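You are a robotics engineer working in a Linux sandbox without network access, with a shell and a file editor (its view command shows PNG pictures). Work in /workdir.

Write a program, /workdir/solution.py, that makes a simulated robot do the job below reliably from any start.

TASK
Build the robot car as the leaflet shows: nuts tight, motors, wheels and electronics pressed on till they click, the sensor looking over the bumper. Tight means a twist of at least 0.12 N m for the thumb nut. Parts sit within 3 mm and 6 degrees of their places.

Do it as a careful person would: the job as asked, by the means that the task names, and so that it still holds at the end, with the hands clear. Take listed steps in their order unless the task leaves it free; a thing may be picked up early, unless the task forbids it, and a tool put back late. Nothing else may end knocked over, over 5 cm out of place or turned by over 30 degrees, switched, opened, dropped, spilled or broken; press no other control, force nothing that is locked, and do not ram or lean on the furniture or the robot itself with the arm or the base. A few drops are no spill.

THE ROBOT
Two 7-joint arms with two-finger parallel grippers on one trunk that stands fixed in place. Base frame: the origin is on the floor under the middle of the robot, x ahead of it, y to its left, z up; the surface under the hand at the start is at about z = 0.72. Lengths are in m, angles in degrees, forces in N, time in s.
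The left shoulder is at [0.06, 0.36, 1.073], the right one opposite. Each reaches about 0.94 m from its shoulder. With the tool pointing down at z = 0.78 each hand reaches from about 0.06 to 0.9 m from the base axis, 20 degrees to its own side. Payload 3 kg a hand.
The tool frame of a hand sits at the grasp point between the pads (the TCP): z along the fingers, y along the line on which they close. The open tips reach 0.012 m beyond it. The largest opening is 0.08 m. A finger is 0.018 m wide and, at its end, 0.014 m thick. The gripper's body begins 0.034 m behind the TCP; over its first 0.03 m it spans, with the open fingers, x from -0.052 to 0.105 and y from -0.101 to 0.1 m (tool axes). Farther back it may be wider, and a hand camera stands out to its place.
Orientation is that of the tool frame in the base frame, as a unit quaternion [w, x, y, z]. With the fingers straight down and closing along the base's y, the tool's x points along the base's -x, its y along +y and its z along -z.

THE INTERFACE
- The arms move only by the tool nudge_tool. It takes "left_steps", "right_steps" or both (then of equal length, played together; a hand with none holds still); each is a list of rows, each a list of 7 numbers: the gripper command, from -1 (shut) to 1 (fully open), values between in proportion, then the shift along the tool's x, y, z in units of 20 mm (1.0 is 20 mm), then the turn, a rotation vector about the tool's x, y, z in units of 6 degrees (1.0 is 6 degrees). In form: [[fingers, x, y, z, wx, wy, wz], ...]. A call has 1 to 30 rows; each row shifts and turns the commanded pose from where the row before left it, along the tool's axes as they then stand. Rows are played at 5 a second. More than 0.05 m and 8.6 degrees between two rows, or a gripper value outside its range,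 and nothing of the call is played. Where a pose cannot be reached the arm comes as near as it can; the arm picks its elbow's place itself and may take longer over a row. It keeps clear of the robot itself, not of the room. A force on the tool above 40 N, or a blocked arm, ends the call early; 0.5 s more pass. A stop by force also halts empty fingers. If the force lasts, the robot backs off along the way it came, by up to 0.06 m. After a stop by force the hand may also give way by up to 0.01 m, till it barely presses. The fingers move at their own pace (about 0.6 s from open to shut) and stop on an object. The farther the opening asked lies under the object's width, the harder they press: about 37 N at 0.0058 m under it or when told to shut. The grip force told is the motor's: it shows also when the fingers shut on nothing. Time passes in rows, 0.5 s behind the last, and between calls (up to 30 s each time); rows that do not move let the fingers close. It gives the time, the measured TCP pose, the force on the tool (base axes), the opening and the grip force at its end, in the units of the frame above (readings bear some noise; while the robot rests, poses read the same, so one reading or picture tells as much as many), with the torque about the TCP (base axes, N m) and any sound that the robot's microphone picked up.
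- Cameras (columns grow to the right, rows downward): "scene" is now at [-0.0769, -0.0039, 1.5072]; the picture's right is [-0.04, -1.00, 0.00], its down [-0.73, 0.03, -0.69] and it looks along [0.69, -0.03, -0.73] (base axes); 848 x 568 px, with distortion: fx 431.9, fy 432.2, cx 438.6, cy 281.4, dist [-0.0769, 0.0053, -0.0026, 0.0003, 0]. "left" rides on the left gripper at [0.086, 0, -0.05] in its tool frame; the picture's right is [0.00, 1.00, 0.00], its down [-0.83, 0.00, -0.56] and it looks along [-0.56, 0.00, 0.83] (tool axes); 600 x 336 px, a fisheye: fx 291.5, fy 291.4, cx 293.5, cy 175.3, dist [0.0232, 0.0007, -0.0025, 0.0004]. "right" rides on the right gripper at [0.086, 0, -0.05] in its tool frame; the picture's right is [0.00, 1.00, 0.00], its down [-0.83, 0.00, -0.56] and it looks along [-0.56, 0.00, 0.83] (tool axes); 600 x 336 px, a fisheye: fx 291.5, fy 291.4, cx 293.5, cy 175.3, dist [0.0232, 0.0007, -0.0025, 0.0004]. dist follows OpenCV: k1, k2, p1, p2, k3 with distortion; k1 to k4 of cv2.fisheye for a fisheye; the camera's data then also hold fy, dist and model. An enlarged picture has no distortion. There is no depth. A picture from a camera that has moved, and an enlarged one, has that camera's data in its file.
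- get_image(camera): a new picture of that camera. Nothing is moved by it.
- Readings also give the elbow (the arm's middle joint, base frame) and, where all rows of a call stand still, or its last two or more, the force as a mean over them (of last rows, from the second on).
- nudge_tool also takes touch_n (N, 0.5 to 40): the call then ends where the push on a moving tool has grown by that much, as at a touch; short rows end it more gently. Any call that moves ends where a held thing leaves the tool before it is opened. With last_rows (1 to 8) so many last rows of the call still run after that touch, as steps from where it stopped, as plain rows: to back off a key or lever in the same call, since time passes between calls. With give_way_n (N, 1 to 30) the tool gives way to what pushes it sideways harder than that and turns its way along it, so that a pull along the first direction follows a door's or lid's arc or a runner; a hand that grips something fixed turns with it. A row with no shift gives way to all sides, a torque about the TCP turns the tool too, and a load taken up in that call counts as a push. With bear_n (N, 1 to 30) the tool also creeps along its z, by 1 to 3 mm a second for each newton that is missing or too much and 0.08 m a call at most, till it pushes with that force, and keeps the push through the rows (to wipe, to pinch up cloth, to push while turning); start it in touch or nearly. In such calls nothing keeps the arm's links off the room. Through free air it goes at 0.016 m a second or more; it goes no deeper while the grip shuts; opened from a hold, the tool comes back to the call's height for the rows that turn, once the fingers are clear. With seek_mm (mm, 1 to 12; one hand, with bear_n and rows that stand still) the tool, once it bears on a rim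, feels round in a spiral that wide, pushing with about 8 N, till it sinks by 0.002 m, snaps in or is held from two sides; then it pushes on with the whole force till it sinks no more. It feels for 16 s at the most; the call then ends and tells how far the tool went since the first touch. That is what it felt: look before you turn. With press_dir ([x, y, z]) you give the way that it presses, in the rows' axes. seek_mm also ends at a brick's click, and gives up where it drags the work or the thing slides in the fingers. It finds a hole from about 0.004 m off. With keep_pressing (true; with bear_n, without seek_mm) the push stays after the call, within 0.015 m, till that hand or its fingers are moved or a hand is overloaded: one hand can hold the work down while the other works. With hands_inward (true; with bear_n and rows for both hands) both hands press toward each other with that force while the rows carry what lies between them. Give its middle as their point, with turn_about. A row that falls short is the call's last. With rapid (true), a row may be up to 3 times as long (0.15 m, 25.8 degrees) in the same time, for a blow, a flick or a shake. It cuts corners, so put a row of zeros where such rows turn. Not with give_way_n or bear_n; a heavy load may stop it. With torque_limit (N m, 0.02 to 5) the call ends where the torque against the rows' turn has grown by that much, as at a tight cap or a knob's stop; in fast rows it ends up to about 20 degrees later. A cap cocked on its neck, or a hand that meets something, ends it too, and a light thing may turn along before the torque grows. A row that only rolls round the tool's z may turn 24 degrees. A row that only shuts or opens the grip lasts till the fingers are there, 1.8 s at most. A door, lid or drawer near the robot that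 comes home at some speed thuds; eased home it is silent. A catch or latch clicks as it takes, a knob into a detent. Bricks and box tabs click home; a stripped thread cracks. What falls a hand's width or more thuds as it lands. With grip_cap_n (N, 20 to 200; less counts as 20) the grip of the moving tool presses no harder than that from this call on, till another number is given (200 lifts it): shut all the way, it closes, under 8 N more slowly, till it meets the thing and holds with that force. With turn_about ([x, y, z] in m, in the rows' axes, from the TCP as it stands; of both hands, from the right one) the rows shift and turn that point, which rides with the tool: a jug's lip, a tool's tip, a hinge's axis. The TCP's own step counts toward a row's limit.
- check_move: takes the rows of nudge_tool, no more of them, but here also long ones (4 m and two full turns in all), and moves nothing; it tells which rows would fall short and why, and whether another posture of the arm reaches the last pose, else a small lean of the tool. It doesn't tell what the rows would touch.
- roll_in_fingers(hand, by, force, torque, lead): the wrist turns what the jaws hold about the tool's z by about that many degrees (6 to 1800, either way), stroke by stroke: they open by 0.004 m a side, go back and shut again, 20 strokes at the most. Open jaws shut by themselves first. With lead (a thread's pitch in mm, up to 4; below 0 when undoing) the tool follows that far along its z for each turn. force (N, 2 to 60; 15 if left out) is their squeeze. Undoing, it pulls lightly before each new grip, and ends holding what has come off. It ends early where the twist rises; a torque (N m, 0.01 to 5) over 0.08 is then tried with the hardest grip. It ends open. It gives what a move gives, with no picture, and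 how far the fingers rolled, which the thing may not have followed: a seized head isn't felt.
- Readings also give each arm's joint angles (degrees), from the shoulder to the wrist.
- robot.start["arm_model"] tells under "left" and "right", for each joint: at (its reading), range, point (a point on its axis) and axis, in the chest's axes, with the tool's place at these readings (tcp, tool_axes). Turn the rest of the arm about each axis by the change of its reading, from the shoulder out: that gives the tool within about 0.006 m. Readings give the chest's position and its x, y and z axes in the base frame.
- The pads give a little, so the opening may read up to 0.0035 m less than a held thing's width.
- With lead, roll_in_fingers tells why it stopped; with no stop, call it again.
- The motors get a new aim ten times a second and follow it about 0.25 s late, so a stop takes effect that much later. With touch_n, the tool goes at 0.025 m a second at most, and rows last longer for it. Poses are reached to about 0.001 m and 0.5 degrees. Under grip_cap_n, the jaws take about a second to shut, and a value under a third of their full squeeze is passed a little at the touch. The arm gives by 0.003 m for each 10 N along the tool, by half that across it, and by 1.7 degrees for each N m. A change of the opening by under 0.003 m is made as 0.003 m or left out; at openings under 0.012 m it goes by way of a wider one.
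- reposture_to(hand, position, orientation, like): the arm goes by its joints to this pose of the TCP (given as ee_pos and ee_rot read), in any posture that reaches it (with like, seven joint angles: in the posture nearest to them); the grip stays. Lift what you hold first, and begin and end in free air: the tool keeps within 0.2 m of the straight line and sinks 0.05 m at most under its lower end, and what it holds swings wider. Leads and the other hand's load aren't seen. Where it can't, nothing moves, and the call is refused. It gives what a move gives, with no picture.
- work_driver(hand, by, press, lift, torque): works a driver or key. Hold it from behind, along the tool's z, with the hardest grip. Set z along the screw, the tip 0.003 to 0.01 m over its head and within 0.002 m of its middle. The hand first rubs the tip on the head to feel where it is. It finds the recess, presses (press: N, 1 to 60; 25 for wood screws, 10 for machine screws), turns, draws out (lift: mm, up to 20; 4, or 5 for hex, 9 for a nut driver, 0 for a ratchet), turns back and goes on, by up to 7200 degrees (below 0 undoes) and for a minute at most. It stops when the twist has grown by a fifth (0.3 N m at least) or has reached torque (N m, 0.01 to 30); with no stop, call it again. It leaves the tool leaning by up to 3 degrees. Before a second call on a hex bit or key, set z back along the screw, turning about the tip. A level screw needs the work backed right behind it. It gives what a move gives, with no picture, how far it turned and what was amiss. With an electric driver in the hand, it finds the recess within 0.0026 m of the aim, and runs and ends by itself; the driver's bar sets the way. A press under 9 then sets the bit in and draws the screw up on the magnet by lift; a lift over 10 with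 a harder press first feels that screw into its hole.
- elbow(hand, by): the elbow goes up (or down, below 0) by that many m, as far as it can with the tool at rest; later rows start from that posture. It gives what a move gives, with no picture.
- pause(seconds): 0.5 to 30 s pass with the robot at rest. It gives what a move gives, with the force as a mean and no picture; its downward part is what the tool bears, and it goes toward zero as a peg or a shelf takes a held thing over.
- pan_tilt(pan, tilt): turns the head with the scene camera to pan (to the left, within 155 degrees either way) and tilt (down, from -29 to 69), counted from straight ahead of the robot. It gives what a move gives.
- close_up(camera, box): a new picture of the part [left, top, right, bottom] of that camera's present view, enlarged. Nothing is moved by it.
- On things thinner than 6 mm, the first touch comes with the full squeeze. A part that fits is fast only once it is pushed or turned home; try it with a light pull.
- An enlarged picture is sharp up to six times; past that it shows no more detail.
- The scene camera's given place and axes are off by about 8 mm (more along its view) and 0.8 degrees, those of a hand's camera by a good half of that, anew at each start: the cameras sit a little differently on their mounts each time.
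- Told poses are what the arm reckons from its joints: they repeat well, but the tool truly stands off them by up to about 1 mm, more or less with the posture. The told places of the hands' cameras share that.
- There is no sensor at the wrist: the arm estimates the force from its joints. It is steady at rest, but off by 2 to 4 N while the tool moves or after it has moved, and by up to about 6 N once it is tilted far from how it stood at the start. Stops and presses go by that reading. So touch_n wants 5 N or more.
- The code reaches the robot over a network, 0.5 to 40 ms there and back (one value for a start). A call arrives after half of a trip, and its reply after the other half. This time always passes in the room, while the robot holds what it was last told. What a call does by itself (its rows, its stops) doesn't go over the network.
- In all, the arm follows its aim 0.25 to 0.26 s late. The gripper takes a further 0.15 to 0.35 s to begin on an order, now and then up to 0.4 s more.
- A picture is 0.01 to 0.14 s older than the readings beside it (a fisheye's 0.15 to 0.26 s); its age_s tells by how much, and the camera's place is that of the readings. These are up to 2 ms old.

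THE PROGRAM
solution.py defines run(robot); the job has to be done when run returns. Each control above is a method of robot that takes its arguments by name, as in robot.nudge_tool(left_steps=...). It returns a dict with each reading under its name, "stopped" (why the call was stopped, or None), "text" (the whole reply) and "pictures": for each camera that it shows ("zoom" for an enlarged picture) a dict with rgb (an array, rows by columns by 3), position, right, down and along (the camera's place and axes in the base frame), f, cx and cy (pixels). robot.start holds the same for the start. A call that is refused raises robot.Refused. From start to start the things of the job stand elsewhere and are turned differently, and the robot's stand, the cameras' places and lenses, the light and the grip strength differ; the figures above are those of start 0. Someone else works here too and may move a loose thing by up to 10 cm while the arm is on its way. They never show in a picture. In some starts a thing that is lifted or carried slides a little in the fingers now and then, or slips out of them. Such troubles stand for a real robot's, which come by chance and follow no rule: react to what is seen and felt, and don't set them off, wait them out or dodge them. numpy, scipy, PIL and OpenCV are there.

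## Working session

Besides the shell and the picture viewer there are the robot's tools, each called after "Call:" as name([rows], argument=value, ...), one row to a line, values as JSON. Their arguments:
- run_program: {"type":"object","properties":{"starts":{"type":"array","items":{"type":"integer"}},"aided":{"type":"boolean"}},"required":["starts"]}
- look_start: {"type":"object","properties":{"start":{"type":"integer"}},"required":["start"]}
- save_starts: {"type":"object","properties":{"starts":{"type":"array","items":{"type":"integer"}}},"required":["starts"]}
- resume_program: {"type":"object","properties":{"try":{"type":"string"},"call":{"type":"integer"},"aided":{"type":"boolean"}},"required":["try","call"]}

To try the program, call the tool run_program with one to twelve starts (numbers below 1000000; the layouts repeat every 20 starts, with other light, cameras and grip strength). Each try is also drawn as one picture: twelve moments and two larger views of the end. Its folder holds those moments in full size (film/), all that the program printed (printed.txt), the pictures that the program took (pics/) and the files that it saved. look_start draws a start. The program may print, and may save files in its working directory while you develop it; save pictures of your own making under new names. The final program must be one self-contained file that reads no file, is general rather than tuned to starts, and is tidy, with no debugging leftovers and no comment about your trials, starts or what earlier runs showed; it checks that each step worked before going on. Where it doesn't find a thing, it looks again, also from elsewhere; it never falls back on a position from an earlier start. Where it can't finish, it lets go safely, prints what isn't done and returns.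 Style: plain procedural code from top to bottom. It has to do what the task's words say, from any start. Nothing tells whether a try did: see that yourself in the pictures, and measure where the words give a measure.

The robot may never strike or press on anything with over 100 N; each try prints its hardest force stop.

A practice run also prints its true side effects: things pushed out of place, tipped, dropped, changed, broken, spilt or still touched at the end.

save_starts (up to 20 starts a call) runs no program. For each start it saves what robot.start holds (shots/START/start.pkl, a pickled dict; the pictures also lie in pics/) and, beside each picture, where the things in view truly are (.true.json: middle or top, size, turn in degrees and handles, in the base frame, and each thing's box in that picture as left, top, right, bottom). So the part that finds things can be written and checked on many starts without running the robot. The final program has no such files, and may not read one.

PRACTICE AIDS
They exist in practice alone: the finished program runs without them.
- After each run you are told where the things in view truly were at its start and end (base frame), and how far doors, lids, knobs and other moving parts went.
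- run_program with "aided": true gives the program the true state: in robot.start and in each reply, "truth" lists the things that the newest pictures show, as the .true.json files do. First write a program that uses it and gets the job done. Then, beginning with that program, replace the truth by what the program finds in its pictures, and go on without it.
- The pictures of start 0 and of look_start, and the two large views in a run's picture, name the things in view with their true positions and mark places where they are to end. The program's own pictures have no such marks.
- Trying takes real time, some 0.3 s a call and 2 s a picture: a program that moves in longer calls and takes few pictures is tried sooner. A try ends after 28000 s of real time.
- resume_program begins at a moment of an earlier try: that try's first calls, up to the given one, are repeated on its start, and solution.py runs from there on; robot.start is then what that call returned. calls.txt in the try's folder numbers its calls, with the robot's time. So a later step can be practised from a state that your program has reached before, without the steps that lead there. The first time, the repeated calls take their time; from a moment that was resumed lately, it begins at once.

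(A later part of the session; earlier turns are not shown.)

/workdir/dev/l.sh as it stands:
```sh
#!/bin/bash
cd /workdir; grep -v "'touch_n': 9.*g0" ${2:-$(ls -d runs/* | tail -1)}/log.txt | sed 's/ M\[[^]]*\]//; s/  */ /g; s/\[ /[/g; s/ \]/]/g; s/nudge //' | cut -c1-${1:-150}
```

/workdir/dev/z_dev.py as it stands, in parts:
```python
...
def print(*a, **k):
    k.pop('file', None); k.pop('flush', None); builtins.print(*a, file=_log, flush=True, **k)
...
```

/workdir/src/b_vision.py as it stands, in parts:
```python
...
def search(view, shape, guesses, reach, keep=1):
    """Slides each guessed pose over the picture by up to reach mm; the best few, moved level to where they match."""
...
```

View /workdir/runs/027_start69/film.png

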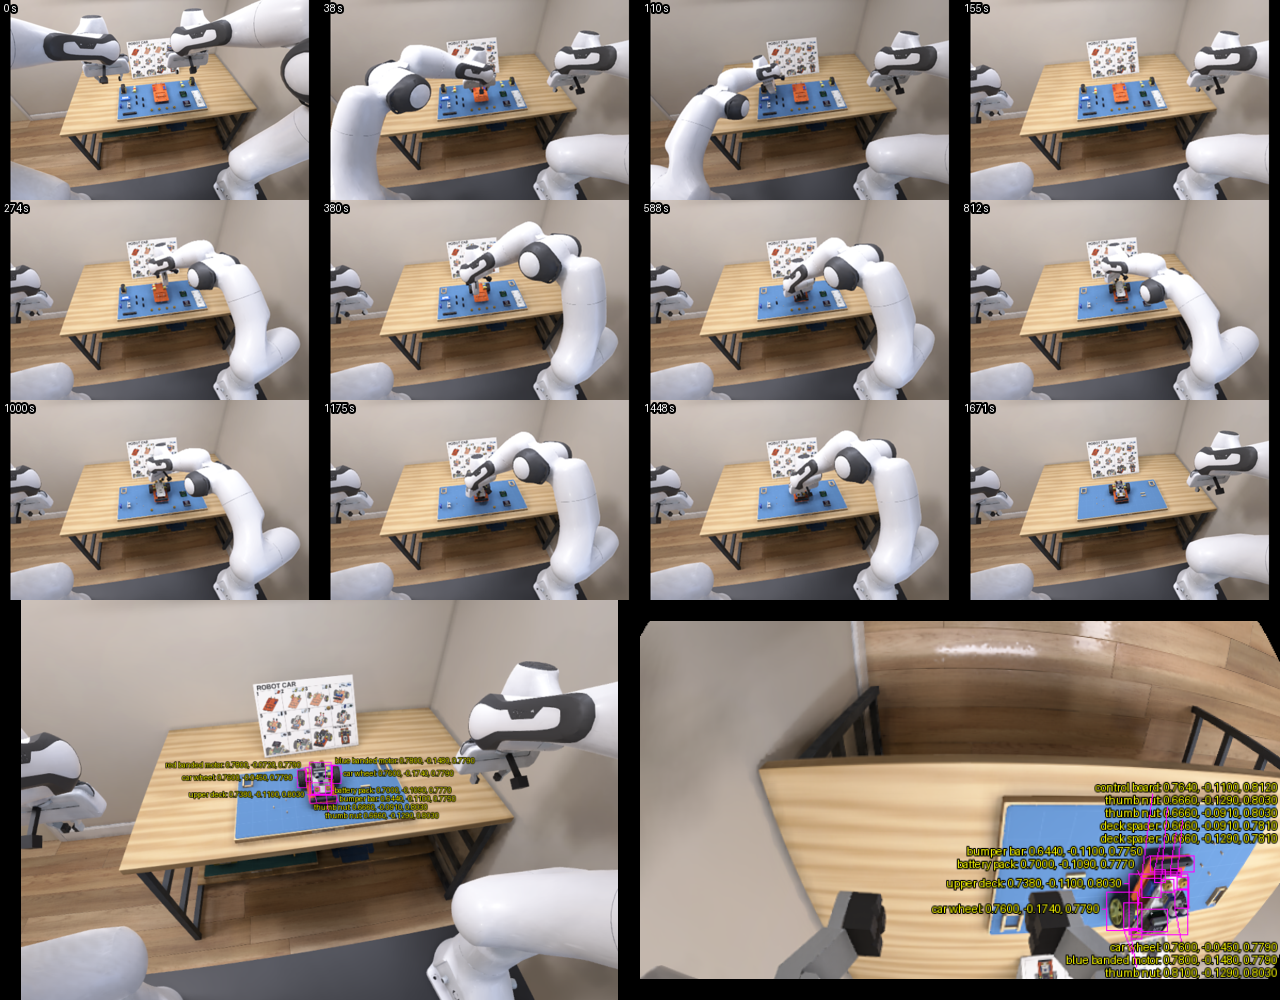

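```bash
cd /workdir; dev/l.sh 170 runs/027_start69 | head -150
```

```text
 car [730.98 -110.62 768.52 0. 0. -0.12] 
 left mount [1.21 -0.03 -0.75 -0.07 -0.11 0.57] 
 right mount [-1.52 2.05 -7.36 0. 0.41 0.24] 
 scene mount [-5.31 -1.92 -17.64 -0.66 0.67 0.56]
 parts deck [-86 -268 0]; wheel [80 -268 -180]; wheel [80 268 -1]; battery [-9 255 0]; board [-29 -170 0]; shield [-128 -170 0]; bumper [-154 225 0]; red motor [81 185 0]
== state 0 at call 40 t=84.0
 measure red motor [-1.37 0.68 0.76 0.27 -0.06 -0.09] [0.81, 0.79]
 held red motor [-0.58 0.86 0.26 -0.44 -0.06 0.31] [0.71] w60.7 loose [-0.29 0.22 0.03] 0.72 vs 0.71
 took red motor left grip [0. 21. -12. 12. 89.] stretch 699
 held red motor [-0.04 0.22 0.21 -0.09 -0.02 -0.19] [0.73] w60.7 loose [-0.13 0.1 0.03] 0.74 vs 0.73
 #55 {'touch_n': 6} [61.15 179.95 -6.42] F[0.4 0.6 1.7] w60.7 g33.2 stopped in row 8: touch
 #56 {'bear_n': 3} [60.25 180.45 -6.52] F[0.2 1.1 2.7] w60.7 g33.4 
 #59 {} [42. 155.01 109.78] F[0.1 0.4 0.] w66.7 g0.0 left hand out of reach, approached as far as the arm can: row 9 (row 9: the arm is stretched; short by 0.003 m and 4.
 #60 {} [40.6 156.81 109.98] F[0.5 0.1 0.2] w66.7 g0.0 left hand out of reach, approached as far as the arm can: row 1 (row 1: the arm is stretched; short by 0.005 m and 
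 #62 {} [40.1 156.71 109.88] F[-0.4 -0.2 0.] w66.7 g0.1 left hand out of reach, approached as far as the arm can: row 2 (row 2: the arm is stretched; short by 0.004 m and
 #63 {} [38.2 157.6 110.28] F[0.7 -1. 0.9] w66.7 g0.2 left hand out of reach, approached as far as the arm can: row 1 (row 1: the arm is stretched; short by 0.002 m and 6
 measure chassis [-0.65 0.6 -0.25 -0.23 0.11 -0.14] [0.76, 0.74]
 #65 {} [36.5 159. 109.48] F[0.4 0.9 0.9] w28.6 g0.0 left hand out of reach, approached as far as the arm can: row 2 (row 2: the arm is stretched; short by 0.001 m and 5.
 #68 {} [36. 158.4 110.08] F[-1. 1.2 0.8] w28.6 g0.1 left hand out of reach, approached as far as the arm can: row 2 (row 2: the arm is stretched; short by 0.001 m and 7.
 #69 {} [37.69 160.1 98.18] F[-0.1 -0.5 1.7] w28.6 g0.1 left hand out of reach, approached as far as the arm can: row 1 (row 1: the arm is stretched; short by 0.025 m and
 measure red motor [1.44 -0.55 -0.71 -0.35 0.12 -0.07] [0.71, 0.77]
 #73 {} [34.99 160.79 96.38] F[-0.8 0.2 2.1] w28.6 g0.0 left hand out of reach, approached as far as the arm can: row 1 (row 1: the arm is stretched; short by 0.003 m and
 #75 {} [34.99 161.19 96.68] F[0.2 0.4 1.4] w28.6 g0.2 left hand out of reach, approached as far as the arm can: row 1 (row 1: the arm is stretched; short by 0.003 m and 
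 #77 {} [34.29 161.79 95.38] F[-1.6 -0.3 1.1] w28.6 g0.0 left hand out of reach, approached as far as the arm can: row 1 (row 1: the arm is stretched; short by 0.003 m an
 #79 {} [33.79 162.99 95.08] F[-1.1 1.2 0.1] w28.6 g0.0 left hand out of reach, approached as far as the arm can: row 1 (row 1: the arm is stretched; short by 0.004 m and
the fingers met something beside the red motor; looking again
 parts deck [-86 -268 0]; wheel [80 -268 -180]; wheel [80 268 -1]; battery [-9 255 -1]; board [-29 -170 0]; shield [-128 -170 0]; bumper [-153 225 0]; red motor [61 179 0
 measure chassis [-0.29 -0.73 -0.2 -0.03 -0.04 0.11] [0.83, 0.75]
 measure red motor [-1.72 0.01 0.06 0.03 0.09 -0.12] [0.82, 0.78]
 held red motor [-0.06 0.63 0.17 0.07 -0.19 0.18] [0.74] w18.0 loose [-0.05 0.02 -0.04] 0.75 vs 0.74
 took red motor left grip [0. 22. -47. 0. 174.] stretch 621
 held red motor [0.01 0.01 0.08 -0.01 0.05 -0.18] [0.73] w18.0 loose [-0.01 0.01 0.01] 0.74 vs 0.73
 #103 {'touch_n': 8} [0.32 -0.42 1.38 -0.02 -0.07 0.14] F[-1.1 1.4 5.] w18.0 g33.5 
 #104 {'bear_n': 5} [0.02 -0.72 1.38 -0.02 -0.07 0.14] F[-1.1 1.2 4.6] w18.0 g33.1 
 #105 {'bear_n': 16} [0.74 -0.69 -0.32 -0.18 -0.66 -0.14] F[-3.3 4.3 13.6] w18.0 g33.0 heard: snap
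 #106 {'bear_n': 5} [0.59 -0.69 -0.22 -0.18 -0.55 -0.14] F[-0. 1.7 6.1] w18.0 g32.9 
 measure red motor [0.25 -0.46 0.14 0.04 0.14 -0.24] [0.82, 0.77]
== state 1 at call 112 t=223.3
 measure chassis [2.09 0.11 -0.04 0.26 0.04 -0.01] [0.76, 0.68]
 measure blue motor [1.02 0.41 1.21 0. -0.06 0.28] [0.69, 0.74]
 held blue motor [-0.39 -0.1 0.41 0.01 0.38 0.17] [0.69] w60.7 loose [-0.17 0.17 0.13] 0.69 vs 0.69
 took blue motor right grip [0. 20. -4. 4. 90.] stretch 669
 held blue motor [-0.1 0.05 0.01 0.08 -0.34 0.14] [0.61] w60.7 loose [-0.04 0.02 -0.03] 0.61 vs 0.61
 #133 {'touch_n': 8} [-0.1 0.5 2.1 -0.06 0.01 0.08] F[-0.8 2.5 1.2] w60.7 g33.2 stopped in row 7: touch
 #134 {'bear_n': 5} [0.07 0.62 1.9 0.02 0.1 0.08] F[-1.4 2.2 4.6] w60.7 g32.4 
 #135 {'bear_n': 16} [0.19 1. 1.6 -0.06 0.34 0.07] F[-5.7 0.5 14.7] w60.7 g33.2 
 #136 {'bear_n': 20} [0.09 1.2 0.9 -0.06 0.02 0.33] F[-8.6 -0.2 18.7] w60.7 g32.8 heard: snap
 #137 {'bear_n': 5} [0.02 1.22 1. 0.02 -0.06 0.25] F[-1.2 3.5 5.8] w60.7 g33.5 
 measure blue motor [-0.11 0.73 0.66 -0.21 0.09 0.45] [0.72, 0.69]
== state 2 at call 143 t=278.1
 measure red motor [-1.06 -0.5 -0.64 -0.06 0.14 -0.13] [0.69, 0.63]
 measure wheel [-0.37 0.45 -0.25 0.47 -0.02 0.87] [0.81, 0.75]
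 held wheel [0.45 0.63 -0.32 -0.02 -0.17 0.1] [0.73] w64.6 loose [0.06 -0.03 -0.04] 0.73 vs 0.73
 took wheel left grip [0. 6. -8. -8. -90.] stretch 682
 held wheel [0.03 -0.18 0.01 -0.02 -0.03 0.09] [0.69] w64.6 loose [0.02 -0.01 -0.01] 0.69 vs 0.69
 #161 {'touch_n': 8} [0.04 2.16 0.9 0.19 0.11 -0.01] F[-0.8 1.4 1.1] w64.6 g33.0 stopped in row 9: touch
 #162 {'bear_n': 5} [0.25 2.07 0.9 0.27 0.03 0.] F[-1.1 4.6 1.3] w64.6 g32.8 
 #163 {'bear_n': 16} [1.23 1.7 1.01 0.6 0.19 -0.09] F[-6.8 15.1 3.1] w64.6 g32.5 
 #164 {'bear_n': 20} [0.83 0.81 1.01 0.68 0.25 -0.26] F[-9.4 19.9 4.1] w64.6 g32.9 heard: snap
 #165 {'bear_n': 5} [0.54 0.89 1.01 0.52 0.1 -0.17] F[-2. 5.4 1.] w64.6 g32.8 
 measure wheel [-0.34 0.33 0.38 0.61 -0.02 -0.23] [0.78, 0.73]
== state 3 at call 171 t=326.9
 measure blue motor [-0.24 -0.35 0.96 -0.39 0.13 0.02] [0.71, 0.63]
 measure wheel [1.54 0.8 -0.55 -0.57 0. -0.37] [0.83, 0.69]
 held wheel [-0.1 -0.14 -0.82 0.05 0.46 -0.15] [0.72] w64.6 loose [0.1 -0.09 -0.11] 0.72 vs 0.72
 took wheel right grip [0. 5. -0. -0. -90.] stretch 664
 held wheel [0.01 0.01 -0.15 0.03 -0.09 0.02] [0.65] w64.6 loose [0.02 -0.02 -0.02] 0.65 vs 0.65
 #190 {'touch_n': 8} [0.11 -0.4 -0.21 -0.3 -0.05 0.1] F[-1.4 -4. -1.4] w64.6 g32.6 
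 #191 {'bear_n': 5} [0.31 -0.21 -0.21 -0.38 0.03 0.1] F[-0.7 -4.8 -2.1] w64.6 g33.6 
 #192 {'bear_n': 16} [0.5 0.08 -0.31 -0.54 0.19 -0.14] F[-2.6 -14.5 -0.7] w64.6 g33.2 
 #193 {'bear_n': 20} [0.29 1.08 -0.51 -0.62 0.28 0.1] F[-4.4 -19.2 0.8] w64.6 g33.0 heard: snap
 #194 {'bear_n': 5} [0.21 0.99 -0.71 -0.38 0.03 0.26] F[-0.3 -6.7 -1.1] w64.6 g33.1 
 measure wheel [0.11 0.12 0.58 -0.15 -0. 0.38] [0.8, 0.57]
== state 4 at call 200 t=376.9
 measure chassis [-0.27 0.55 0.54 -0.25 0.04 0.17] [0.76, 0.71]
 measure bumper [0.24 -0.12 1.43 -0.55 0.04 0.1] [0.87, 0.72]
 held bumper [-1.35 -0.29 0.84 0.14 -0.61 0.06] [0.74] w12.0 loose [-0.65 0.53 -0.39] 0.75 vs 0.74
 took bumper right grip [0. 14. 0. -0. 90.] stretch 618
 held bumper [-0.26 -0.01 0.37 0.05 -0.18 -0.01] [0.67] w12.0 loose [-0.41 0.34 -0.3] 0.69 vs 0.67
 #219 {'touch_n': 8} [0.25 0.5 -0.57 0.41 -0.3 0.11] F[-2. 1.8 4.1] w12.0 g33.5 
 #220 {'bear_n': 5} [0.45 0.2 -0.57 0.41 -0.3 0.11] F[-1.7 2. 4.6] w12.0 g33.1 
 measure bumper [0.45 -0.5 -0.01 0.1 0.12 -0.] [0.88, 0.78]
== state 5 at call 226 t=417.1
 measure chassis [-0.35 -0.45 -0.11 -0.05 0.11 -0.11] [0.77, 0.66]
 measure battery [0.19 0.13 -0.78 -0.27 -0.11 0.58] [0.82, 0.75]
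 held battery [0.33 0.43 -0.2 0.28 0.25 -0.01] [0.74] w36.2 loose [0.15 -0.09 0.07] 0.67 vs 0.74
 took battery left grip [0. 19. -0. -0. -90.] stretch 608
 held battery [0.23 0.03 -0.18 0.11 0.09 0.1] [0.75] w36.2 loose [0.05 -0.03 0.02] 0.75 vs 0.75
 #245 {'touch_n': 8} [-0.11 0.25 -0.27 -0.04 0.03 -0.06] F[-1. 0.2 1.7] w36.2 g32.8 
 #246 {'bear_n': 5} [-0.01 0.25 -0.27 -0.04 0.03 -0.06] F[-1.4 0.5 4.1] w36.2 g32.7 
 measure battery [-0.24 -0.23 -0.72 -0.32 -0.22 -0.06] [0.85, 0.83]
== state 6 at call 252 t=462.4
 measure chassis [0.59 0.21 0.77 0.01 0.02 0.23] [0.61, 0.61]
 measure spacer [0.19 0.4 0.73 -0.36 0.22 -0.] [0.81, 0.85]
 held spacer [-0.54 0.1 0.07 -0.79 0.16 -0.] [0.74] w11.5 loose [-0.24 0.18 0.13] 0.75 vs 0.74
 took spacer right grip [0. 24. 0. -0. 75.] stretch 652
 held spacer [-0.22 0.14 -0.04 -0.14 -0.04 -0.] [0.66] w11.5 loose [-0.06 0.05 0.04] 0.67 vs 0.66
 #270 {'touch_n': 8} [0.54 -0.17 -0.48 -0.09 0.1 0.04] F[-0.4 0.6 2.7] w11.5 g33.0 
 #271 {'bear_n': 5} [0.5 -0.21 -0.48 -0.17 0.19 0.04] F[-1. 0.4 4.7] w11.5 g33.4 
 measure spacer [0.66 -0.97 0.76 -0.39 0.04 -0.] [0.63, 0.57]
== state 7 at call 277 t=511.3
 measure chassis [-0.19 -0.48 1.49 -0.28 0.09 -0.78] [0.57, 0.57]
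 measure spacer [0.03 0.44 0.83 -0.27 0.23 0.] [0.87, 0.78]
 held spacer [-0.83 -0.31 -0.46 0.04 -0.05 0.] [0.7] w11.5 loose [-0. -0.03 -0.03] 0.69 vs 0.70
 took spacer right grip [0. 26. 6. -14. 45.] stretch 653
 held spacer [0.12 0.08 -0.13 -0.12 -0.06 0.02] [0.75] w11.5 loose [4.98 -3.66 16.76] 0.76 vs 0.75
 #296 {'touch_n': 8} [0.21 0.15 -0.91 0.04 -0.16 0.27] F[-0.6 3.1 4.4] w11.5 g32.9 
 #297 {'bear_n': 5} [0.48 0.29 -0.91 0.13 -0.09 0.23] F[-1.2 2.7 4.8] w11.5 g32.4 
 measure spacer [0.37 0.02 0.25 -0.08 0.22 0.] [0.73, 0.59]
== state 8 at call 303 t=554.2
 measure chassis [0.28 0.1 0.81 -0.01 0.04 0.21] [0.72, 0.66]
 measure spacer [0.3 0.24 0.27 -0.47 0.05 0.] [0.83, 0.86]
 held spacer [-0.63 -0.32 -0.54 0.34 0.59 -0.01] [0.68] w11.5 loose [-0.02 0. -0.02] 0.68 vs 0.68
 took spacer right grip [0. 24. 0. -0. 75.] stretch 601
 held spacer [0. -0.19 -0.11 0.15 -0.27 -0.01] [0.51] w11.5 loose [0.03 -0.02 -0.01] 0.52 vs 0.51
 #320 {'touch_n': 8} [0.51 0.79 -0.37 -0.01 -0.25 0.05] F[-1.2 0.9 1.7] w11.5 g32.9 
 #321 {'bear_n': 5} [0.61 0.79 -0.47 -0.01 -0.25 -0.06] F[-2.3 0.5 4.8] w11.5 g32.7 
 measure spacer [-0.38 0.25 0.85 -0.23 0.15 -0.] [0.75, 0.42]
== state 9 at call 327 t=596.3
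 measure chassis [0.04 -0.06 0.76 0.05 -0.3 -0.01] [0.73, 0.71]
 measure spacer [0.32 0.65 0.15 -0.48 0.25 -0.] [0.82, 0.84]
 held spacer [-0.46 -0.19 -1.13 -0.08 0.23 -0.] [0.68] w11.5 loose [0.04 -1.13 1.33] 0.68 vs 0.28
 took spacer right grip [0. 24. 0. -0. 75.] stretch 651
 held spacer [0.24 -0.17 0.13 0.11 -0.06 -0.] [0.58] w11.5 loose [-0.06 0.06 0.08] 0.58 vs 0.58
 #344 {'touch_n': 8} [0.41 -0.38 -0.09 -0.08 0.06 -0.06] F[0. 1. 3.6] w11.5 g32.7 
 #345 {'bear_n': 5} [0.71 -0.28 -0.09 -0.08 0.06 -0.06] F[-0.3 0.8 4.9] w11.5 g32.7 
 measure spacer [0.22 -0.62 0.54 -0.55 0.01 0.] [0.68, 0.31]
== state 10 at call 351 t=637.4
 measure chassis [-0.21 -0.15 0.59 0.01 0.08 0.18] [0.57, 0.59]
 measure deck [0.89 -0.21 1.06 -0.03 0.06 0.16] [0.71, 0.7]
 held deck [-0.03 -0.24 0.21 -0.26 -0.14 0.03] [0.58] w55.4 loose [0. 0.07 0.02] 0.58 vs 0.58
 took deck right grip [0. 13. 0. -0. 0.] stretch 499
 held deck [-0.05 -0.1 -0.04 -0.08 0.05 -0.05] [0.6] w55.4 loose [0. -0.02 -0.02] 0.59 vs 0.60
 #371 {'touch_n': 8} [0.65 0.15 0.67 0.1 -0.16 -0.04] F[-1.8 1.5 5.3] w55.4 g32.8 
 #372 {'bear_n': 5} [0.75 0.22 0.67 -0.01 -0.16 -0.04] F[-1.6 1. 4.8] w55.4 g33.0 
 measure deck [0.09 0. 1.29 -0.05 -0.03 -0.44] [0.61, 0.6]
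== state 11 at call 378 t=681.8
 measure chassis [-0. 0.21 0.6 -0.17 0.01 -0.12] [0.63, 0.42]
 measure nut [-0.19 -0.25 1.47 0.04 0.08 0.] [0.69, 0.62]
 held nut [-0.61 -0.32 0.32 0.01 0.59 0.02] [0.58] w16.8 loose [-0.79 0.54 -0.4] 0.58 vs 0.58
 took nut right grip [0. 15. 0. -0. 30.] stretch 507
 held nut [-0.29 0.03 0.11 0.09 -0.82 0.02] [0.48] w16.8 loose [-0.79 0.44 -1.06] 0.51 vs 0.48
 #396 {'touch_n': 8} [-0.17 0.29 5.78 0.2 -0.19 0.13] F[-1.5 1.8 1.3] w16.8 g33.1 stopped in row 7: touch
 #397 {'bear_n': 5} [-0.1 0.39 5.67 0.2 -0.08 0.13] F[-3.5 1. 4.5] w16.8 g32.6 
 #398 {'bear_n': 5} [78.58 19.58 50.88] F[-1.8 2.5 6.2] w16.8 g32.5 
 #442 {'torque_limit': 0.22} [78.18 19.78 44.98] F[-0.9 3.4 -1.] w16.8 g32.9 stopped in row 6: the torque grew by the amount asked; the commanded pose is now the measured
 #446 {'torque_limit': 0.22} [78.98 19.18 45.18] F[-1.6 3.5 0.2] w17.0 g32.8 stopped in row 5: the torque grew by the amount asked; the commanded pose is now the measured
 measure nut [-0.19 0.17 0.86 0.11 0.1 0.] [0.53, 0.48]
== state 12 at call 452 t=868.8
 measure chassis [-0.38 -0.53 0.37 0.22 -0.03 0.35] [0.61, 0.45]
```

```bash
cd /workdir; dev/l.sh 200 runs/027_start67 | sed -n 85,125p
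```

```text
 measure spacer [-0.36 0.43 -0.58 0.37 0.25 -0.] [0.68, 0.77]
 held spacer [-0.25 0.08 -0.73 0.25 0.04 -0.01] [0.51] w11.5 loose [0.18 -0.14 -0.09] 0.52 vs 0.51
 took spacer left grip [0. 24. -0. -0. -60.] stretch 543
 held spacer [0.08 0.14 -0.09 0.15 -0.03 -0.01] [0.57] w11.5 loose [0.03 -0.02 0.] 0.58 vs 0.57
 #251 {'touch_n': 8} [0.42 0.03 -0.37 -0.13 0.16 0.04] F[1.2 1.7 1.4] w11.5 g32.1 
 #252 {'bear_n': 5} [0.52 0.07 -0.37 -0.04 -0.09 0.04] F[1.6 2.2 4.8] w11.5 g31.5 
 measure spacer [0.18 0.59 1.45 -0.06 -0.07 -0.] [0.69, 0.57]
== state 8 at call 258 t=458.8
 measure chassis [-0.61 -0.61 0.26 0.04 0.46 0.35] [0.68, 0.67]
 measure spacer [-0.46 0.46 0.26 0.28 0.23 0.] [0.73, 0.78]
 held spacer [-0.46 0.24 -0.42 0.15 0.11 -0.01] [0.55] w11.5 loose [-0.07 0.05 0.12] 0.57 vs 0.55
 took spacer left grip [0. 24. -0. -0. -60.] stretch 469
 held spacer [-0.01 -0.08 -0.03 -0.11 0.02 -0.01] [0.38] w11.5 loose [-0.07 0.06 0.07] 0.38 vs 0.38
 #275 {'touch_n': 8} [-0.05 -0.13 -0.93 0.08 -0.24 0.24] F[0.4 0.5 2.1] w11.5 g32.3 
 #276 {'bear_n': 5} [-0.1 -0.13 -0.93 0.1 -0.12 0.24] F[-0.2 0.9 4.6] w11.5 g32.0 
 measure spacer [-0.68 0.06 -0.13 -0.13 0.37 0.] [0.72, 0.35]
== state 9 at call 282 t=500.5
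 measure chassis [-0.25 -0.12 -0.65 -0.1 -0.06 -0.09] [0.69, 0.64]
 measure spacer [-0.55 0.61 -0.07 0.32 0.26 0.] [0.73, 0.78]
 held spacer [-0.37 0.22 -0.19 0.06 0.05 -0.01] [0.51] w11.5 loose [-0.1 0.07 0.05] 0.48 vs 0.51
 took spacer left grip [0. 24. -0. -0. -60.] stretch 484
 #296 {} [-0.25 45.55 86.37 0.11 0.02 -10.13] F[0. 0.8 -0.1] w0.0 g24.9 heard: thud | stopped in row 6: the held thing left the tool; the commanded pose is now the measured one
the spacer slipped out of the fingers; looking again
 parts deck [-85 -268 0]; board [-29 -170 0]; shield [-128 -170 0]; servo [-81 285 1]; sensor [-86 231 90]; spacer [-68 76 0]; nut [-145 26 0]; nut [-145 -26 0]; nut [-145 78 0]; nut [-145 -78 0]
 measure chassis [0.53 0.16 -0.55 -0.1 0.09 0.08] [0.71, 0.62]
 measure spacer [-0.33 0.58 0.52 0.31 -0.09 -0.] [0.68, 0.68]
 held spacer [-0.41 0.11 -0.37 0.29 0.35 -0.02] [0.47] w11.8 loose [-0.05 0.02 0.] 0.47 vs 0.47
 took spacer left grip [0. 24. -0. -0. -60.] stretch 517
 held spacer [-0.02 0.03 -0.1 0.01 -0.13 -0.01] [0.47] w11.8 loose [0.07 -0.05 -0.03] 0.47 vs 0.47
 #317 {'touch_n': 8} [0.4 -0.04 0.37 0.08 -0.08 0.27] F[-1.1 -0.1 -1.7] w11.8 g31.8 stopped in row 23: touch
 #318 {'bear_n': 5} [0.8 -0.34 0.37 0.08 -0.08 0.27] F[-3.5 1.5 5.1] w11.8 g31.6 
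 measure spacer [0.12 -0.28 0.21 -0.15 0.41 0.] [0.69, 0.4]
== state 10 at call 324 t=580.9
 measure chassis [0.49 -0.82 0.64 -0.04 0.08 -0.11] [0.6, 0.57]
 measure deck [0. -0.38 0.49 0.09 -0.06 -0.03] [0.69, 0.52]
 held deck [-0.44 0.05 -0.12 -0.04 0.08 -0.01] [0.62] w55.4 loose [-0.01 -0.11 -0.03] 0.62 vs 0.62
 took deck right grip [0. 13. 0. -0. 0.] stretch 465
 held deck [-0.02 -0.26 -0.16 0.1 0. 0.14] [0.63] w55.4 loose [0. -0.01 -0.01] 0.62 vs 0.63
 #342 {'touch_n': 8} [0.27 -0.19 0.42 -0.02 -0.09 -0.19] F[-1.1 -1.2 4.6] w55.4 g32.5 
 #343 {'bear_n': 5} [-0.23 0.01 0.42 -0.02 -0.09 -0.19] F[-0.7 -1.6 4.4] w55.4 g32.4 
 measure deck [0.03 0.05 1.21 0.09 0.05 -0.13] [0.62, 0.61]
```

```bash
cd /workdir; dev/l.sh 170 runs/027_start69 | sed -n '150,260p' | grep -v "took\|bear_n': 5"
```

```text
 measure chassis [-0.38 -0.53 0.37 0.22 -0.03 0.35] [0.61, 0.45]
 measure nut [0.01 -0.26 2.45 -0.07 0.3 -0.] [0.7, 0.66]
 held nut [0.48 -0.15 1.09 0.07 0.93 0.05] [0.63] w16.6 loose [-1.22 0.88 -0.49] 0.63 vs 0.63
 held nut [-0.43 0.02 0.27 0.05 -0.17 0.04] [0.47] w16.6 loose [-0.6 0.38 -0.67] 0.50 vs 0.47
 #470 {'touch_n': 8} [-0.18 0.21 6.14 -0.06 0.16 0.31] F[1. 2.3 1.] w16.6 g33.0 stopped in row 6: touch
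 #522 {'torque_limit': 0.22} [78.06 -19.12 45.48] F[-0.3 1.1 -0.6] w16.8 g32.9 stopped in row 3: the torque grew by the amount asked; the commanded pose is now the measur
 #529 {'torque_limit': 0.22} [78.66 -19.12 45.18] F[1.7 2.3 -1.8] w16.6 g33.3 stopped in row 4: the torque grew by the amount asked; the commanded pose is now the measure
 measure nut [-0.39 -0.06 1.46 0.15 0.18 -0.] [0.51, 0.47]
== state 13 at call 535 t=1064.8
 measure chassis [-0.1 0.11 0.39 0.1 -0.09 0.21] [0.69, 0.68]
 measure nut [-0.28 -0. 1.12 -0.23 0.1 -0.] [0.71, 0.67]
 held nut [-0.21 -0.05 0.39 -0.1 0.54 0.02] [0.58] w16.8 loose [-0.39 0.28 -0.17] 0.58 vs 0.58
 held nut [-0.34 -0.08 0.04 -0.14 -0.68 0.01] [0.36] w16.8 loose [-0.61 0.41 -0.37] 0.37 vs 0.36
 #555 {'touch_n': 8} [0.24 0.26 5.86 0.06 -0.19 0.27] F[0.1 1.8 1.9] w16.8 g33.6 stopped in row 6: touch
 #615 {'torque_limit': 0.22} [-62.32 20.79 45.08] F[-0.9 0.9 -0.7] w16.6 g33.1 stopped in row 3: the torque grew by the amount asked; the commanded pose is now the measur
 #621 {'torque_limit': 0.22} [-64.42 19.49 46.28] F[-0.3 0.2 -0.7] w17.0 g32.9 stopped in row 7: the torque grew by the amount asked; the commanded pose is now the measur
 measure nut [0.5 0.79 2.07 -0.01 0.31 0.] [0.51, 0.37]
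== state 14 at call 627 t=1271.0
 measure chassis [0.49 0.33 0.51 0.04 -0.17 -0.41] [0.68, 0.69]
 measure nut [0.9 -0.16 0.49 -0.01 -0.1 -0.] [0.69, 0.68]
 held nut [0.01 -0.45 -0.56 0.2 0.77 0.04] [0.57] w16.8 loose [0.44 -0.3 0.3] 0.57 vs 0.52
 held nut [-0.18 0.1 0.07 0.02 -0.3 0.] [0.32] w16.8 loose [-0.46 0.3 -0.33] 0.33 vs 0.32
 #647 {'touch_n': 8} [-0.02 0.06 5.86 -0.02 -0.06 -0.26] F[-0.1 1.6 0.] w16.8 g33.2 stopped in row 6: touch
 #688 {'torque_limit': 0.22} [-65.34 -19.41 44.58] F[1. 1.2 -0.7] w17.0 g32.4 stopped in row 4: the torque grew by the amount asked; the commanded pose is now the measure
 #693 {'torque_limit': 0.22} [-65.24 -19.51 45.08] F[1.6 0.6 0.1] w16.8 g32.8 stopped in row 3: the torque grew by the amount asked; the commanded pose is now the measure
 measure nut [0.12 0.09 1.28 0.02 0.09 0.] [0.44, 0.33]
== state 15 at call 699 t=1454.5
 measure deck [-1.23 1.41 0.39 -0.02 0.19 -0.4] [0.65, 0.6]
 measure servo [-1.1 0.54 0.35 -0.12 0.17 -1.44] [0.63, 0.52]
 held servo [-0.04 0.44 -0.22 0.12 1.83 0.08] [0.54] w11.5 loose [0.62 -0.36 0.65] 0.56 vs 0.54
 held servo [0.45 0.1 -0.08 -0.04 0.66 0.04] [0.4] w11.5 loose [-0.04 0.31 0.58] 0.40 vs 0.40
 #721 {'touch_n': 8} [-0.05 -0.35 1.65 -0.05 -0.18 -0.05] F[-3. 1.1 5.8] w11.5 g32.9 
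 #723 {'bear_n': 16} [0.2 -0.79 1.35 -0.16 -0.3 -0.05] F[-6.5 2.6 14.5] w11.5 g33.3 
 #724 {'bear_n': 20} [-0.19 -0.49 0.35 -0.16 -0.07 0.06] F[-8.2 5. 19.3] w11.5 g32.8 heard: snap
 measure servo [-1.73 1.31 0.67 0.04 0.45 -0.41] [0.44, 0.47]
== state 16 at call 731 t=1511.3
 measure deck [0.08 0.38 0.99 -0.07 0. -0.26] [0.61, 0.47]
 measure board [1.87 -0.65 0. 0.02 -0.09 0.21] [0.72, 0.55]
 held board [-0.17 -0.36 -0.06 0.1 0.06 0.08] [0.53] w47.0 loose [-0.02 0.02 -0.01] 0.53 vs 0.53
 held board [0.04 -0.03 -0.01 -0. -0.02 -0.] [0.36] w47.0 loose [-0.23 -0.17 -0.92] 0.32 vs 0.36
 #751 {'touch_n': 8} [0.55 -0.03 1.72 -0.03 -0.04 0.2] F[-1.6 0.6 7.] w47.0 g32.5 stopped in row 8: touch
 #753 {'bear_n': 16} [0.77 0.37 1.43 -0.03 -0.15 0.08] F[-7. -1.5 14.8] w47.0 g32.9 
 #754 {'bear_n': 20} [0.57 0.09 0.22 0.08 -0.15 0.08] F[-9.4 -2.4 19.1] w47.0 g32.8 heard: snap
 measure board [0.18 0.35 1.87 0.03 0.32 -0.06] [0.6, 0.41]
== state 17 at call 761 t=1567.0
 measure board [0.29 0.44 1.81 -0.03 0.31 -0.13] [0.61, 0.42]
 measure shield [0.9 -0.34 0.84 0.01 0.03 0.28] [0.74, 0.58]
 held shield [-0.3 -0.23 -0.11 -0.18 0.04 -0.15] [0.62] w44.4 loose [-0. -0.01 -0.03] 0.62 vs 0.62
 held shield [0.09 0.18 0.01 -0.12 -0.01 -0.1] [0.4] w44.4 loose [-0.74 -1.51 -3.5] 0.39 vs 0.40
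 #778 {'touch_n': 8} [0.61 0.02 0.61 -0.02 -0.13 -0.06] F[-1.4 1.6 6.9] w44.4 g32.7 
 #780 {'bear_n': 16} [0.76 0.31 0.41 -0.02 -0.24 -0.06] F[-3.9 0.3 14.4] w44.4 g32.7 
 #781 {'bear_n': 20} [0.11 0.22 -0.69 -0.02 -0.13 0.05] F[-6.8 -0.1 18.8] w44.4 g32.7 heard: snap
 measure shield [0.13 0.44 1.56 0.02 0.17 -0.13] [0.54, 0.46]
== state 18 at call 788 t=1613.7
 measure servo [-0.57 0.56 2.49 -0.03 0.33 -0.15] [0.52, 0.45]
 measure sensor [0.95 0.63 -0.36 -0.07 -0.05 -0.02] [0.75, 0.72]
 held sensor [-0.3 -0.11 0.03 -0.25 -0.51 0.09] [0.7] w46.3 loose [-0.15 0.07 -0.13] 0.71 vs 0.70
 held sensor [-0.01 -0.05 0.02 0.06 0.04 -0.12] [0.35] w46.3 loose [-0.59 0.83 1.98] 0.39 vs 0.35
 #805 {'touch_n': 8} [0.35 0.11 0.19 0.22 -0.29 0.08] F[-0. 0.7 4.6] w46.3 g32.8 
 #807 {'bear_n': 16} [0.4 0.21 -0.11 0.22 -0.18 0.08] F[-4.8 -1.2 14.6] w46.3 g32.7 
 #808 {'bear_n': 20} [0.5 0.11 -1.01 0.22 -0.18 0.08] F[-7.5 -1.3 19.1] w46.3 g32.8 heard: snap
 measure sensor [-0.41 0.59 1.29 -0.07 0.11 -0.22] [0.53, 0.42]
== state 19 at call 815 t=1664.0
```

```bash
cd /workdir; for s in 67 70 64; do echo == $s; dev/l.sh 150 runs/027_start$s | grep "held" | awk '{print}' | python3 -c "
import sys,re
for l in sys.stdin:
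    m=re.search(r'\[([^\]]*)\] \[([^\]]*)\]',l); v=[abs(float(x)) for x in m.group(1).split()]
    if max(v[:3])>1.3 or max(v[3:])>1.5 or float(m.group(2))<0.4: print(l.rstrip())
"; dev/l.sh 150 runs/027_start$s | grep "heard\|torque\|seek\|out of reach" | cut -c1-130; done
```

```text
== 67
 held spacer [0.03 0.34 -0.31 -0.11 0.01 -0.01] [0.39] w11.5 loose [0.16 -0.11 -0.04] 0.38 vs 0.39
 held spacer [-0.01 -0.08 -0.03 -0.11 0.02 -0.01] [0.38] w11.5 loose [-0.07 0.06 0.07] 0.38 vs 0.38
 #60 {'bear_n': 20} [0.56 -0.73 0.14 -0. -0.02 -0.22] F[-8. 5. 19.3] w60.7 g31.7 heard: snap
 #89 {'bear_n': 20} [0.3 0.77 0.01 -0.12 0.18 -0.06] F[-6.3 -2.3 18.8] w60.9 g32.0 heard: snap
 #119 {'bear_n': 23} [0.46 -0.21 -0.43 0.77 0.05 0.17] F[-4.6 22.6 2.8] w64.5 g31.0 heard: snap
 #148 {'bear_n': 23} [1.15 0.37 -0.19 -0.64 0.25 0.06] F[-8.1 -22.6 5.3] w64.5 g31.9 heard: snap
 #296 {} [-0.25 45.55 86.37 0.11 0.02 -10.13] F[0. 0.8 -0.1] w0.0 g24.9 heard: thud | stopped in row 6: the held thing left the to
 #415 {'torque_limit': 0.22} [77.6 20.25 45.71] F[-0.6 2.2 0.2] w16.8 g32.1 stopped in row 3: the torque grew by the amount asked;
 #419 {'torque_limit': 0.22} [77.8 20.25 45.21] F[0.7 0.6 0.] w16.6 g32.3 stopped in row 3: the torque grew by the amount asked; t
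 #487 {'torque_limit': 0.22} [77.37 -17.85 45.01] F[-1.5 -1.1 0.3] w17.0 g32.1 
 #496 {'torque_limit': 0.22} [78.17 -17.45 44.91] F[-0.4 3.3 0.7] w16.8 g31.7 stopped in row 6: the torque grew by the amount aske
 #503 {'torque_limit': 0.22} [77.57 -18.05 45.11] F[0.1 -1.1 0.6] w17.0 g32.1 
 #509 {'torque_limit': 0.22} [77.97 -17.65 44.01] F[-0.6 1.3 -0.7] w16.6 g31.7 stopped in row 3: the torque grew by the amount ask
 #515 {'torque_limit': 0.22} [77.57 -18.65 44.51] F[0.8 0.8 -0.4] w17.0 g32.0 stopped in row 8: the torque grew by the amount aske
 #602 {'torque_limit': 0.22} [-66.4 18.79 45.31] F[-0.6 -0.7 -0.2] w16.8 g32.0 stopped in row 5: the torque grew by the amount ask
 #607 {'torque_limit': 0.22} [-66.1 19.79 45.01] F[-2.2 -1.3 1.2] w16.6 g31.6 stopped in row 3: the torque grew by the amount aske
 #676 {'torque_limit': 0.22} [-65.53 -18.21 44.91] F[0.3 -0.6 0.8] w17.0 g32.2 stopped in row 3: the torque grew by the amount ask
 #680 {'torque_limit': 0.22} [-66.73 -18.42 44.71] F[0.3 -0.4 -2.] w17.0 g31.9 stopped in row 3: the torque grew by the amount ask
 #707 {'bear_n': 16} [0.11 -0.53 1.38 -0.06 -0.26 -0.03] F[-4.3 4.8 14.5] w11.5 g32.1 heard: snap
 #738 {'bear_n': 23} [-0.03 0.35 1.06 -0.02 -0.07 0.02] F[-8.2 -4.2 22.1] w47.0 g31.8 heard: snap
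 #768 {'bear_n': 20} [0.49 -0.07 -0.33 -0.08 -0.17 -0.02] F[-9.1 4.9 19.4] w44.3 g32.2 heard: snap
 #796 {'bear_n': 20} [-0.17 -0.43 -0.16 0.1 -0.29 -0.09] F[-8. 3.8 18.9] w46.4 g32.6 heard: snap
== 70
 held nut [0.13 -0.05 0.15 0.17 -0.39 -0.02] [0.37] w16.8 loose [-0.54 0.32 -0.45] 0.39 vs 0.37
 held nut [-0.05 0.16 0.05 -0.03 0.07 -0.] [0.38] w16.8 loose [-0.01 0.01 0.] 0.38 vs 0.38
 held nut [0.28 -0.23 0.1 0.1 0.1 0.] [0.36] w16.8 loose [0.21 -0.13 0.12] 0.39 vs 0.36
 held board [0.04 0.03 0.03 -0.01 -0. 0.07] [0.35] w47.0 loose [-0.06 0.04 -0.03] 0.36 vs 0.35
 held sensor [0.03 -0.16 0.06 0.17 0.11 -0.15] [0.34] w46.2 loose [-0.22 0.68 2.98] 0.36 vs 0.34
 #60 {'bear_n': 20} [0.17 0.01 0.15 0.04 0.06 0.18] F[-6.2 -4. 19.3] w60.8 g31.1 heard: snap
 #84 {'touch_n': 8} [-0.09 0.72 2.33 -0.14 -0.12 -0.07] F[-0.3 -0.3 -2.3] w60.8 g30.8 heard: snap | stopped in row 6: touch
 #119 {'bear_n': 20} [0.16 -0.9 -0.82 0.38 0.42 -0.07] F[-6.2 19.9 4.3] w64.4 g31.2 heard: snap
 #148 {'bear_n': 23} [-0.02 0.53 0.13 -0.3 0.22 -0.17] F[-2.1 -22.2 1.2] w64.6 g30.9 heard: snap
 #383 {'torque_limit': 0.22} [78.85 18.36 45.11] F[-0.6 1.5 0.3] w17.2 g30.8 stopped in row 10: the torque grew by the amount aske
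 #387 {'torque_limit': 0.22} [78.65 18.56 45.31] F[-0.1 0. -0.8] w16.8 g31.0 stopped in row 3: the torque grew by the amount asked
 #455 {'torque_limit': 0.22} [79.24 -19.84 44.91] F[0.9 2.6 -0.6] w17.2 g30.6 stopped in row 8: the torque grew by the amount aske
 #460 {'torque_limit': 0.22} [79.24 -19.34 44.61] F[1.6 -1.4 -1.3] w16.8 g30.9 stopped in row 3: the torque grew by the amount ask
 #538 {'torque_limit': 0.22} [-63.45 19.02 47.31] F[-0.1 -0.4 1.4] w16.6 g30.8 
 #550 {'torque_limit': 0.22} [-64.15 19.22 47.21] F[-1.4 -2. -1.2] w16.4 g30.6 stopped in row 3: the torque grew by the amount ask
 #554 {'torque_limit': 0.22} [-66.35 18.62 45.91] F[0.5 -1.7 -1.8] w16.8 g31.3 stopped in row 3: the torque grew by the amount ask
 #625 {'torque_limit': 0.22} [-64.66 -19.18 46.01] F[2.2 -3.3 -1.5] w16.8 g31.2 stopped in row 3: the torque grew by the amount as
 #630 {'torque_limit': 0.22} [-64.86 -19.18 45.31] F[0.9 -1.5 0.3] w16.8 g31.3 stopped in row 4: the torque grew by the amount ask
 #657 {'bear_n': 8, 'seek_mm': 4} [-0.63 -0.96 2.24 1.12 -0.23 0.56] F[-0.8 -2. 6.] w11.6 g31.0 the right tool went since the firs
 #658 {'bear_n': 16} [-1.11 -0.7 0.63 1. 0. 0.56] F[-2.6 -2.3 14.5] w11.6 g31.5 heard: snap
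 #689 {'bear_n': 20} [0.26 0.29 0.6 -0.02 -0.02 -0.12] F[-5. -4. 18.8] w47.0 g30.8 heard: snap
 #716 {'bear_n': 20} [0.55 0.13 -1.26 0.11 -0.2 0.35] F[-4.5 -2.6 19.1] w44.4 g31.3 heard: snap
 #744 {'bear_n': 20} [-0.16 -0.07 1.54 -0.08 -0.38 -0.12] F[-6.3 -4.1 19.1] w46.2 g30.8 heard: snap
== 64
 held nut [0.38 0.1 0.01 0.09 0.67 0.] [0.34] w17.0 loose [0.46 -0.26 0.35] 0.36 vs 0.34
 held nut [0.59 -0.02 0.1 0.22 0.18 0.01] [0.37] w16.9 loose [0.54 -0.32 0.34] 0.33 vs 0.37
 held servo [0.19 0.09 -0.13 -0.38 1.83 0.05] [0.53] w11.4 loose [0.14 0.03 0.45] 0.53 vs 0.53
 #60 {'bear_n': 20} [0.06 0.2 0.17 -0.31 0.08 -0.12] F[-7.7 -5.4 18.6] w60.7 g36.1 heard: snap
 #89 {'bear_n': 16} [0.17 0.22 0.2 -0.03 -0.07 0.02] F[-4.5 -3.3 14.1] w60.6 g35.3 heard: snap
 #119 {'bear_n': 23} [0.2 0.12 0.16 0.73 0.75 0.18] F[-4.8 22.4 3.7] w64.4 g35.3 heard: snap
 #151 {'bear_n': 26} [0.06 0.47 -0.03 -0.47 0.35 -0.35] F[-3.7 -25.2 6.] w64.5 g36.1 heard: snap
 #406 {'torque_limit': 0.22} [77.68 19.67 43.8] F[-0.8 -1.6 -0.3] w16.6 g36.1 stopped in row 3: the torque grew by the amount aske
 #413 {'torque_limit': 0.22} [77.78 19.47 43.2] F[-0.1 -0.4 -0.2] w16.6 g35.5 stopped in row 3: the torque grew by the amount aske
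 #477 {'torque_limit': 0.22} [78.73 -18.73 43.4] F[-0.8 1. 0.1] w16.8 g36.3 stopped in row 5: the torque grew by the amount asked;
 #481 {'torque_limit': 0.22} [77.83 -19.23 43.6] F[0. -2.3 2.1] w17.0 g35.3 
 #488 {'torque_limit': 0.22} [78.23 -18.93 44.1] F[-0.9 -1.1 -1.1] w16.6 g36.0 stopped in row 3: the torque grew by the amount ask
 #492 {'torque_limit': 0.22} [77.93 -18.83 43.7] F[-1.1 -1. 0.6] w16.9 g35.9 stopped in row 7: the torque grew by the amount asked
 #570 {'torque_limit': 0.22} [-64.62 18.94 45.3] F[-1.6 -2.5 -0.5] w16.3 g36.1 stopped in row 6: the torque grew by the amount ask
 #576 {'torque_limit': 0.22} [-65.92 18.44 42.9] F[-3.1 -2.2 0.4] w16.9 g35.6 stopped in row 5: the torque grew by the amount aske
 #648 {'torque_limit': 0.22} [-65.37 -19.56 43.8] F[-1.9 -2.5 -0.4] w16.8 g36.3 stopped in row 3: the torque grew by the amount as
 #652 {'torque_limit': 0.22} [-65.47 -19.46 44.] F[-2.2 -0.9 1.6] w16.9 g35.8 stopped in row 8: the torque grew by the amount aske
 #680 {'bear_n': 8, 'seek_mm': 4} [-2.26 -0.26 2.33 0.65 0.2 0.04] F[-0.5 2.5 7.4] w11.4 g36.2 the left tool went since the first 
 #682 {'bear_n': 20} [-1.9 -0.86 0.83 0.65 0.32 0.04] F[-4.3 7.2 19.4] w11.4 g36.4 heard: snap
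 #710 {'bear_n': 16} [0.38 0.24 0.46 -0.03 -0.17 -0.23] F[-4.2 -2.1 14.3] w46.9 g36.1 heard: snap
 #738 {'bear_n': 20} [0.36 0.42 -0.37 0. 0.05 -0.22] F[-5.7 -5.5 18.8] w44.3 g35.4 heard: snap
 #767 {'bear_n': 20} [-0.19 -0.62 -0.26 0.05 -0.26 -0.11] F[-4.9 5. 19.1] w46.3 g35.8 heard: snapTraceback (most recent call last):
  File "<string>", line 4, in <module>
    m=re.search(r'\[([^\]]*)\] \[([^\]]*)\]',l); v=[abs(float(x)) for x in m.group(1).split()]
                                                                           ^^^^^^^
AttributeError: 'NoneType' object has no attribute 'group'
```

```bash
cd /workdir; ls runs/027_start69 runs/027_start69/ov | head -40; sed -n 11,29p runs/027_start69/log.txt | cut -c1-420 | sed 's/.*hand out of reach, approached as far as the arm can//' ; sed -n 55,62p runs/027_start69/calls.txt | cut -c1-300; du -sh runs/027_start69
```

```text
runs/027_start69:
calls.txt
film
film.png
log.txt
ov
pics
printed.txt
solution.py
state_0.pkl
state_1.pkl
state_10.pkl
state_11.pkl
state_12.pkl
state_13.pkl
state_14.pkl
state_15.pkl
state_16.pkl
state_17.pkl
state_18.pkl
state_19.pkl
state_2.pkl
state_3.pkl
state_4.pkl
state_5.pkl
state_6.pkl
state_7.pkl
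state_8.pkl
state_9.pkl

runs/027_start69/ov:
0004_s_cal.jpg
0006_l_cal.jpg
0008_l_cal.jpg
0010_l_cal.jpg
0012_l_cal.jpg
0014_l_cal.jpg
0016_l_cal.jpg
0018_l_cal.jpg
0020_l_cal.jpg
  held red motor [-0.04  0.22  0.21 -0.09 -0.02 -0.19] [0.73] w60.7 loose [-0.13  0.1   0.03] 0.74 vs 0.73
   #55 nudge {'touch_n': 6} [ 61.15 179.95  -6.42] F[0.4 0.6 1.7] M[0.01, -0.1, -0.02] w60.7 g33.2 stopped in row 8: touch
   #56 nudge {'bear_n': 3} [ 60.25 180.45  -6.52] F[0.2 1.1 2.7] M[0.12, -0.14, -0.14] w60.7 g33.4 
: row 9 (row 9: the arm is stretched; short by 0.003 m and 4.0 degrees)
: row 1 (row 1: the arm is stretched; short by 0.005 m and 7.0 degrees)
: row 2 (row 2: the arm is stretched; short by 0.004 m and 6.0 degrees)
: row 1 (row 1: the arm is stretched; short by 0.002 m and 6.0 degrees)
  measure chassis [-0.65  0.6  -0.25 -0.23  0.11 -0.14] [0.76, 0.74]
: row 2 (row 2: the arm is stretched; short by 0.001 m and 5.0 degrees)
: row 2 (row 2: the arm is stretched; short by 0.001 m and 7.0 degrees)
: row 1 (row 1: the arm is stretched; short by 0.025 m and 0.0 degrees)
  measure red motor [ 1.44 -0.55 -0.71 -0.35  0.12 -0.07] [0.71, 0.77]
: row 1 (row 1: the arm is stretched; short by 0.003 m and 7.0 degrees)
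   #72 nudge {'touch_n': 9} [ 36.29 160.6   97.28] F[0.8 0.8 1.4] M[-0.05, 0.06, -0.14] w28.6 g0.1 
: row 1 (row 1: the arm is stretched; short by 0.003 m and 6.0 degrees)
: row 1 (row 1: the arm is stretched; short by 0.003 m and 6.0 degrees)
: row 1 (row 1: the arm is stretched; short by 0.003 m and 6.0 degrees)
: row 1 (row 1: the arm is stretched; short by 0.004 m and 6.0 degrees)
the fingers met something beside the red motor; looking again
55 122.5 s nudge_tool
56 124.6 s nudge_tool
57 126.0 s nudge_tool
58 127.9 s nudge_tool
59 130.3 s nudge_tool
60 131.2 s nudge_tool
61 131.2 s close_up
62 133.6 s nudge_tool
321M	runs/027_start69
```

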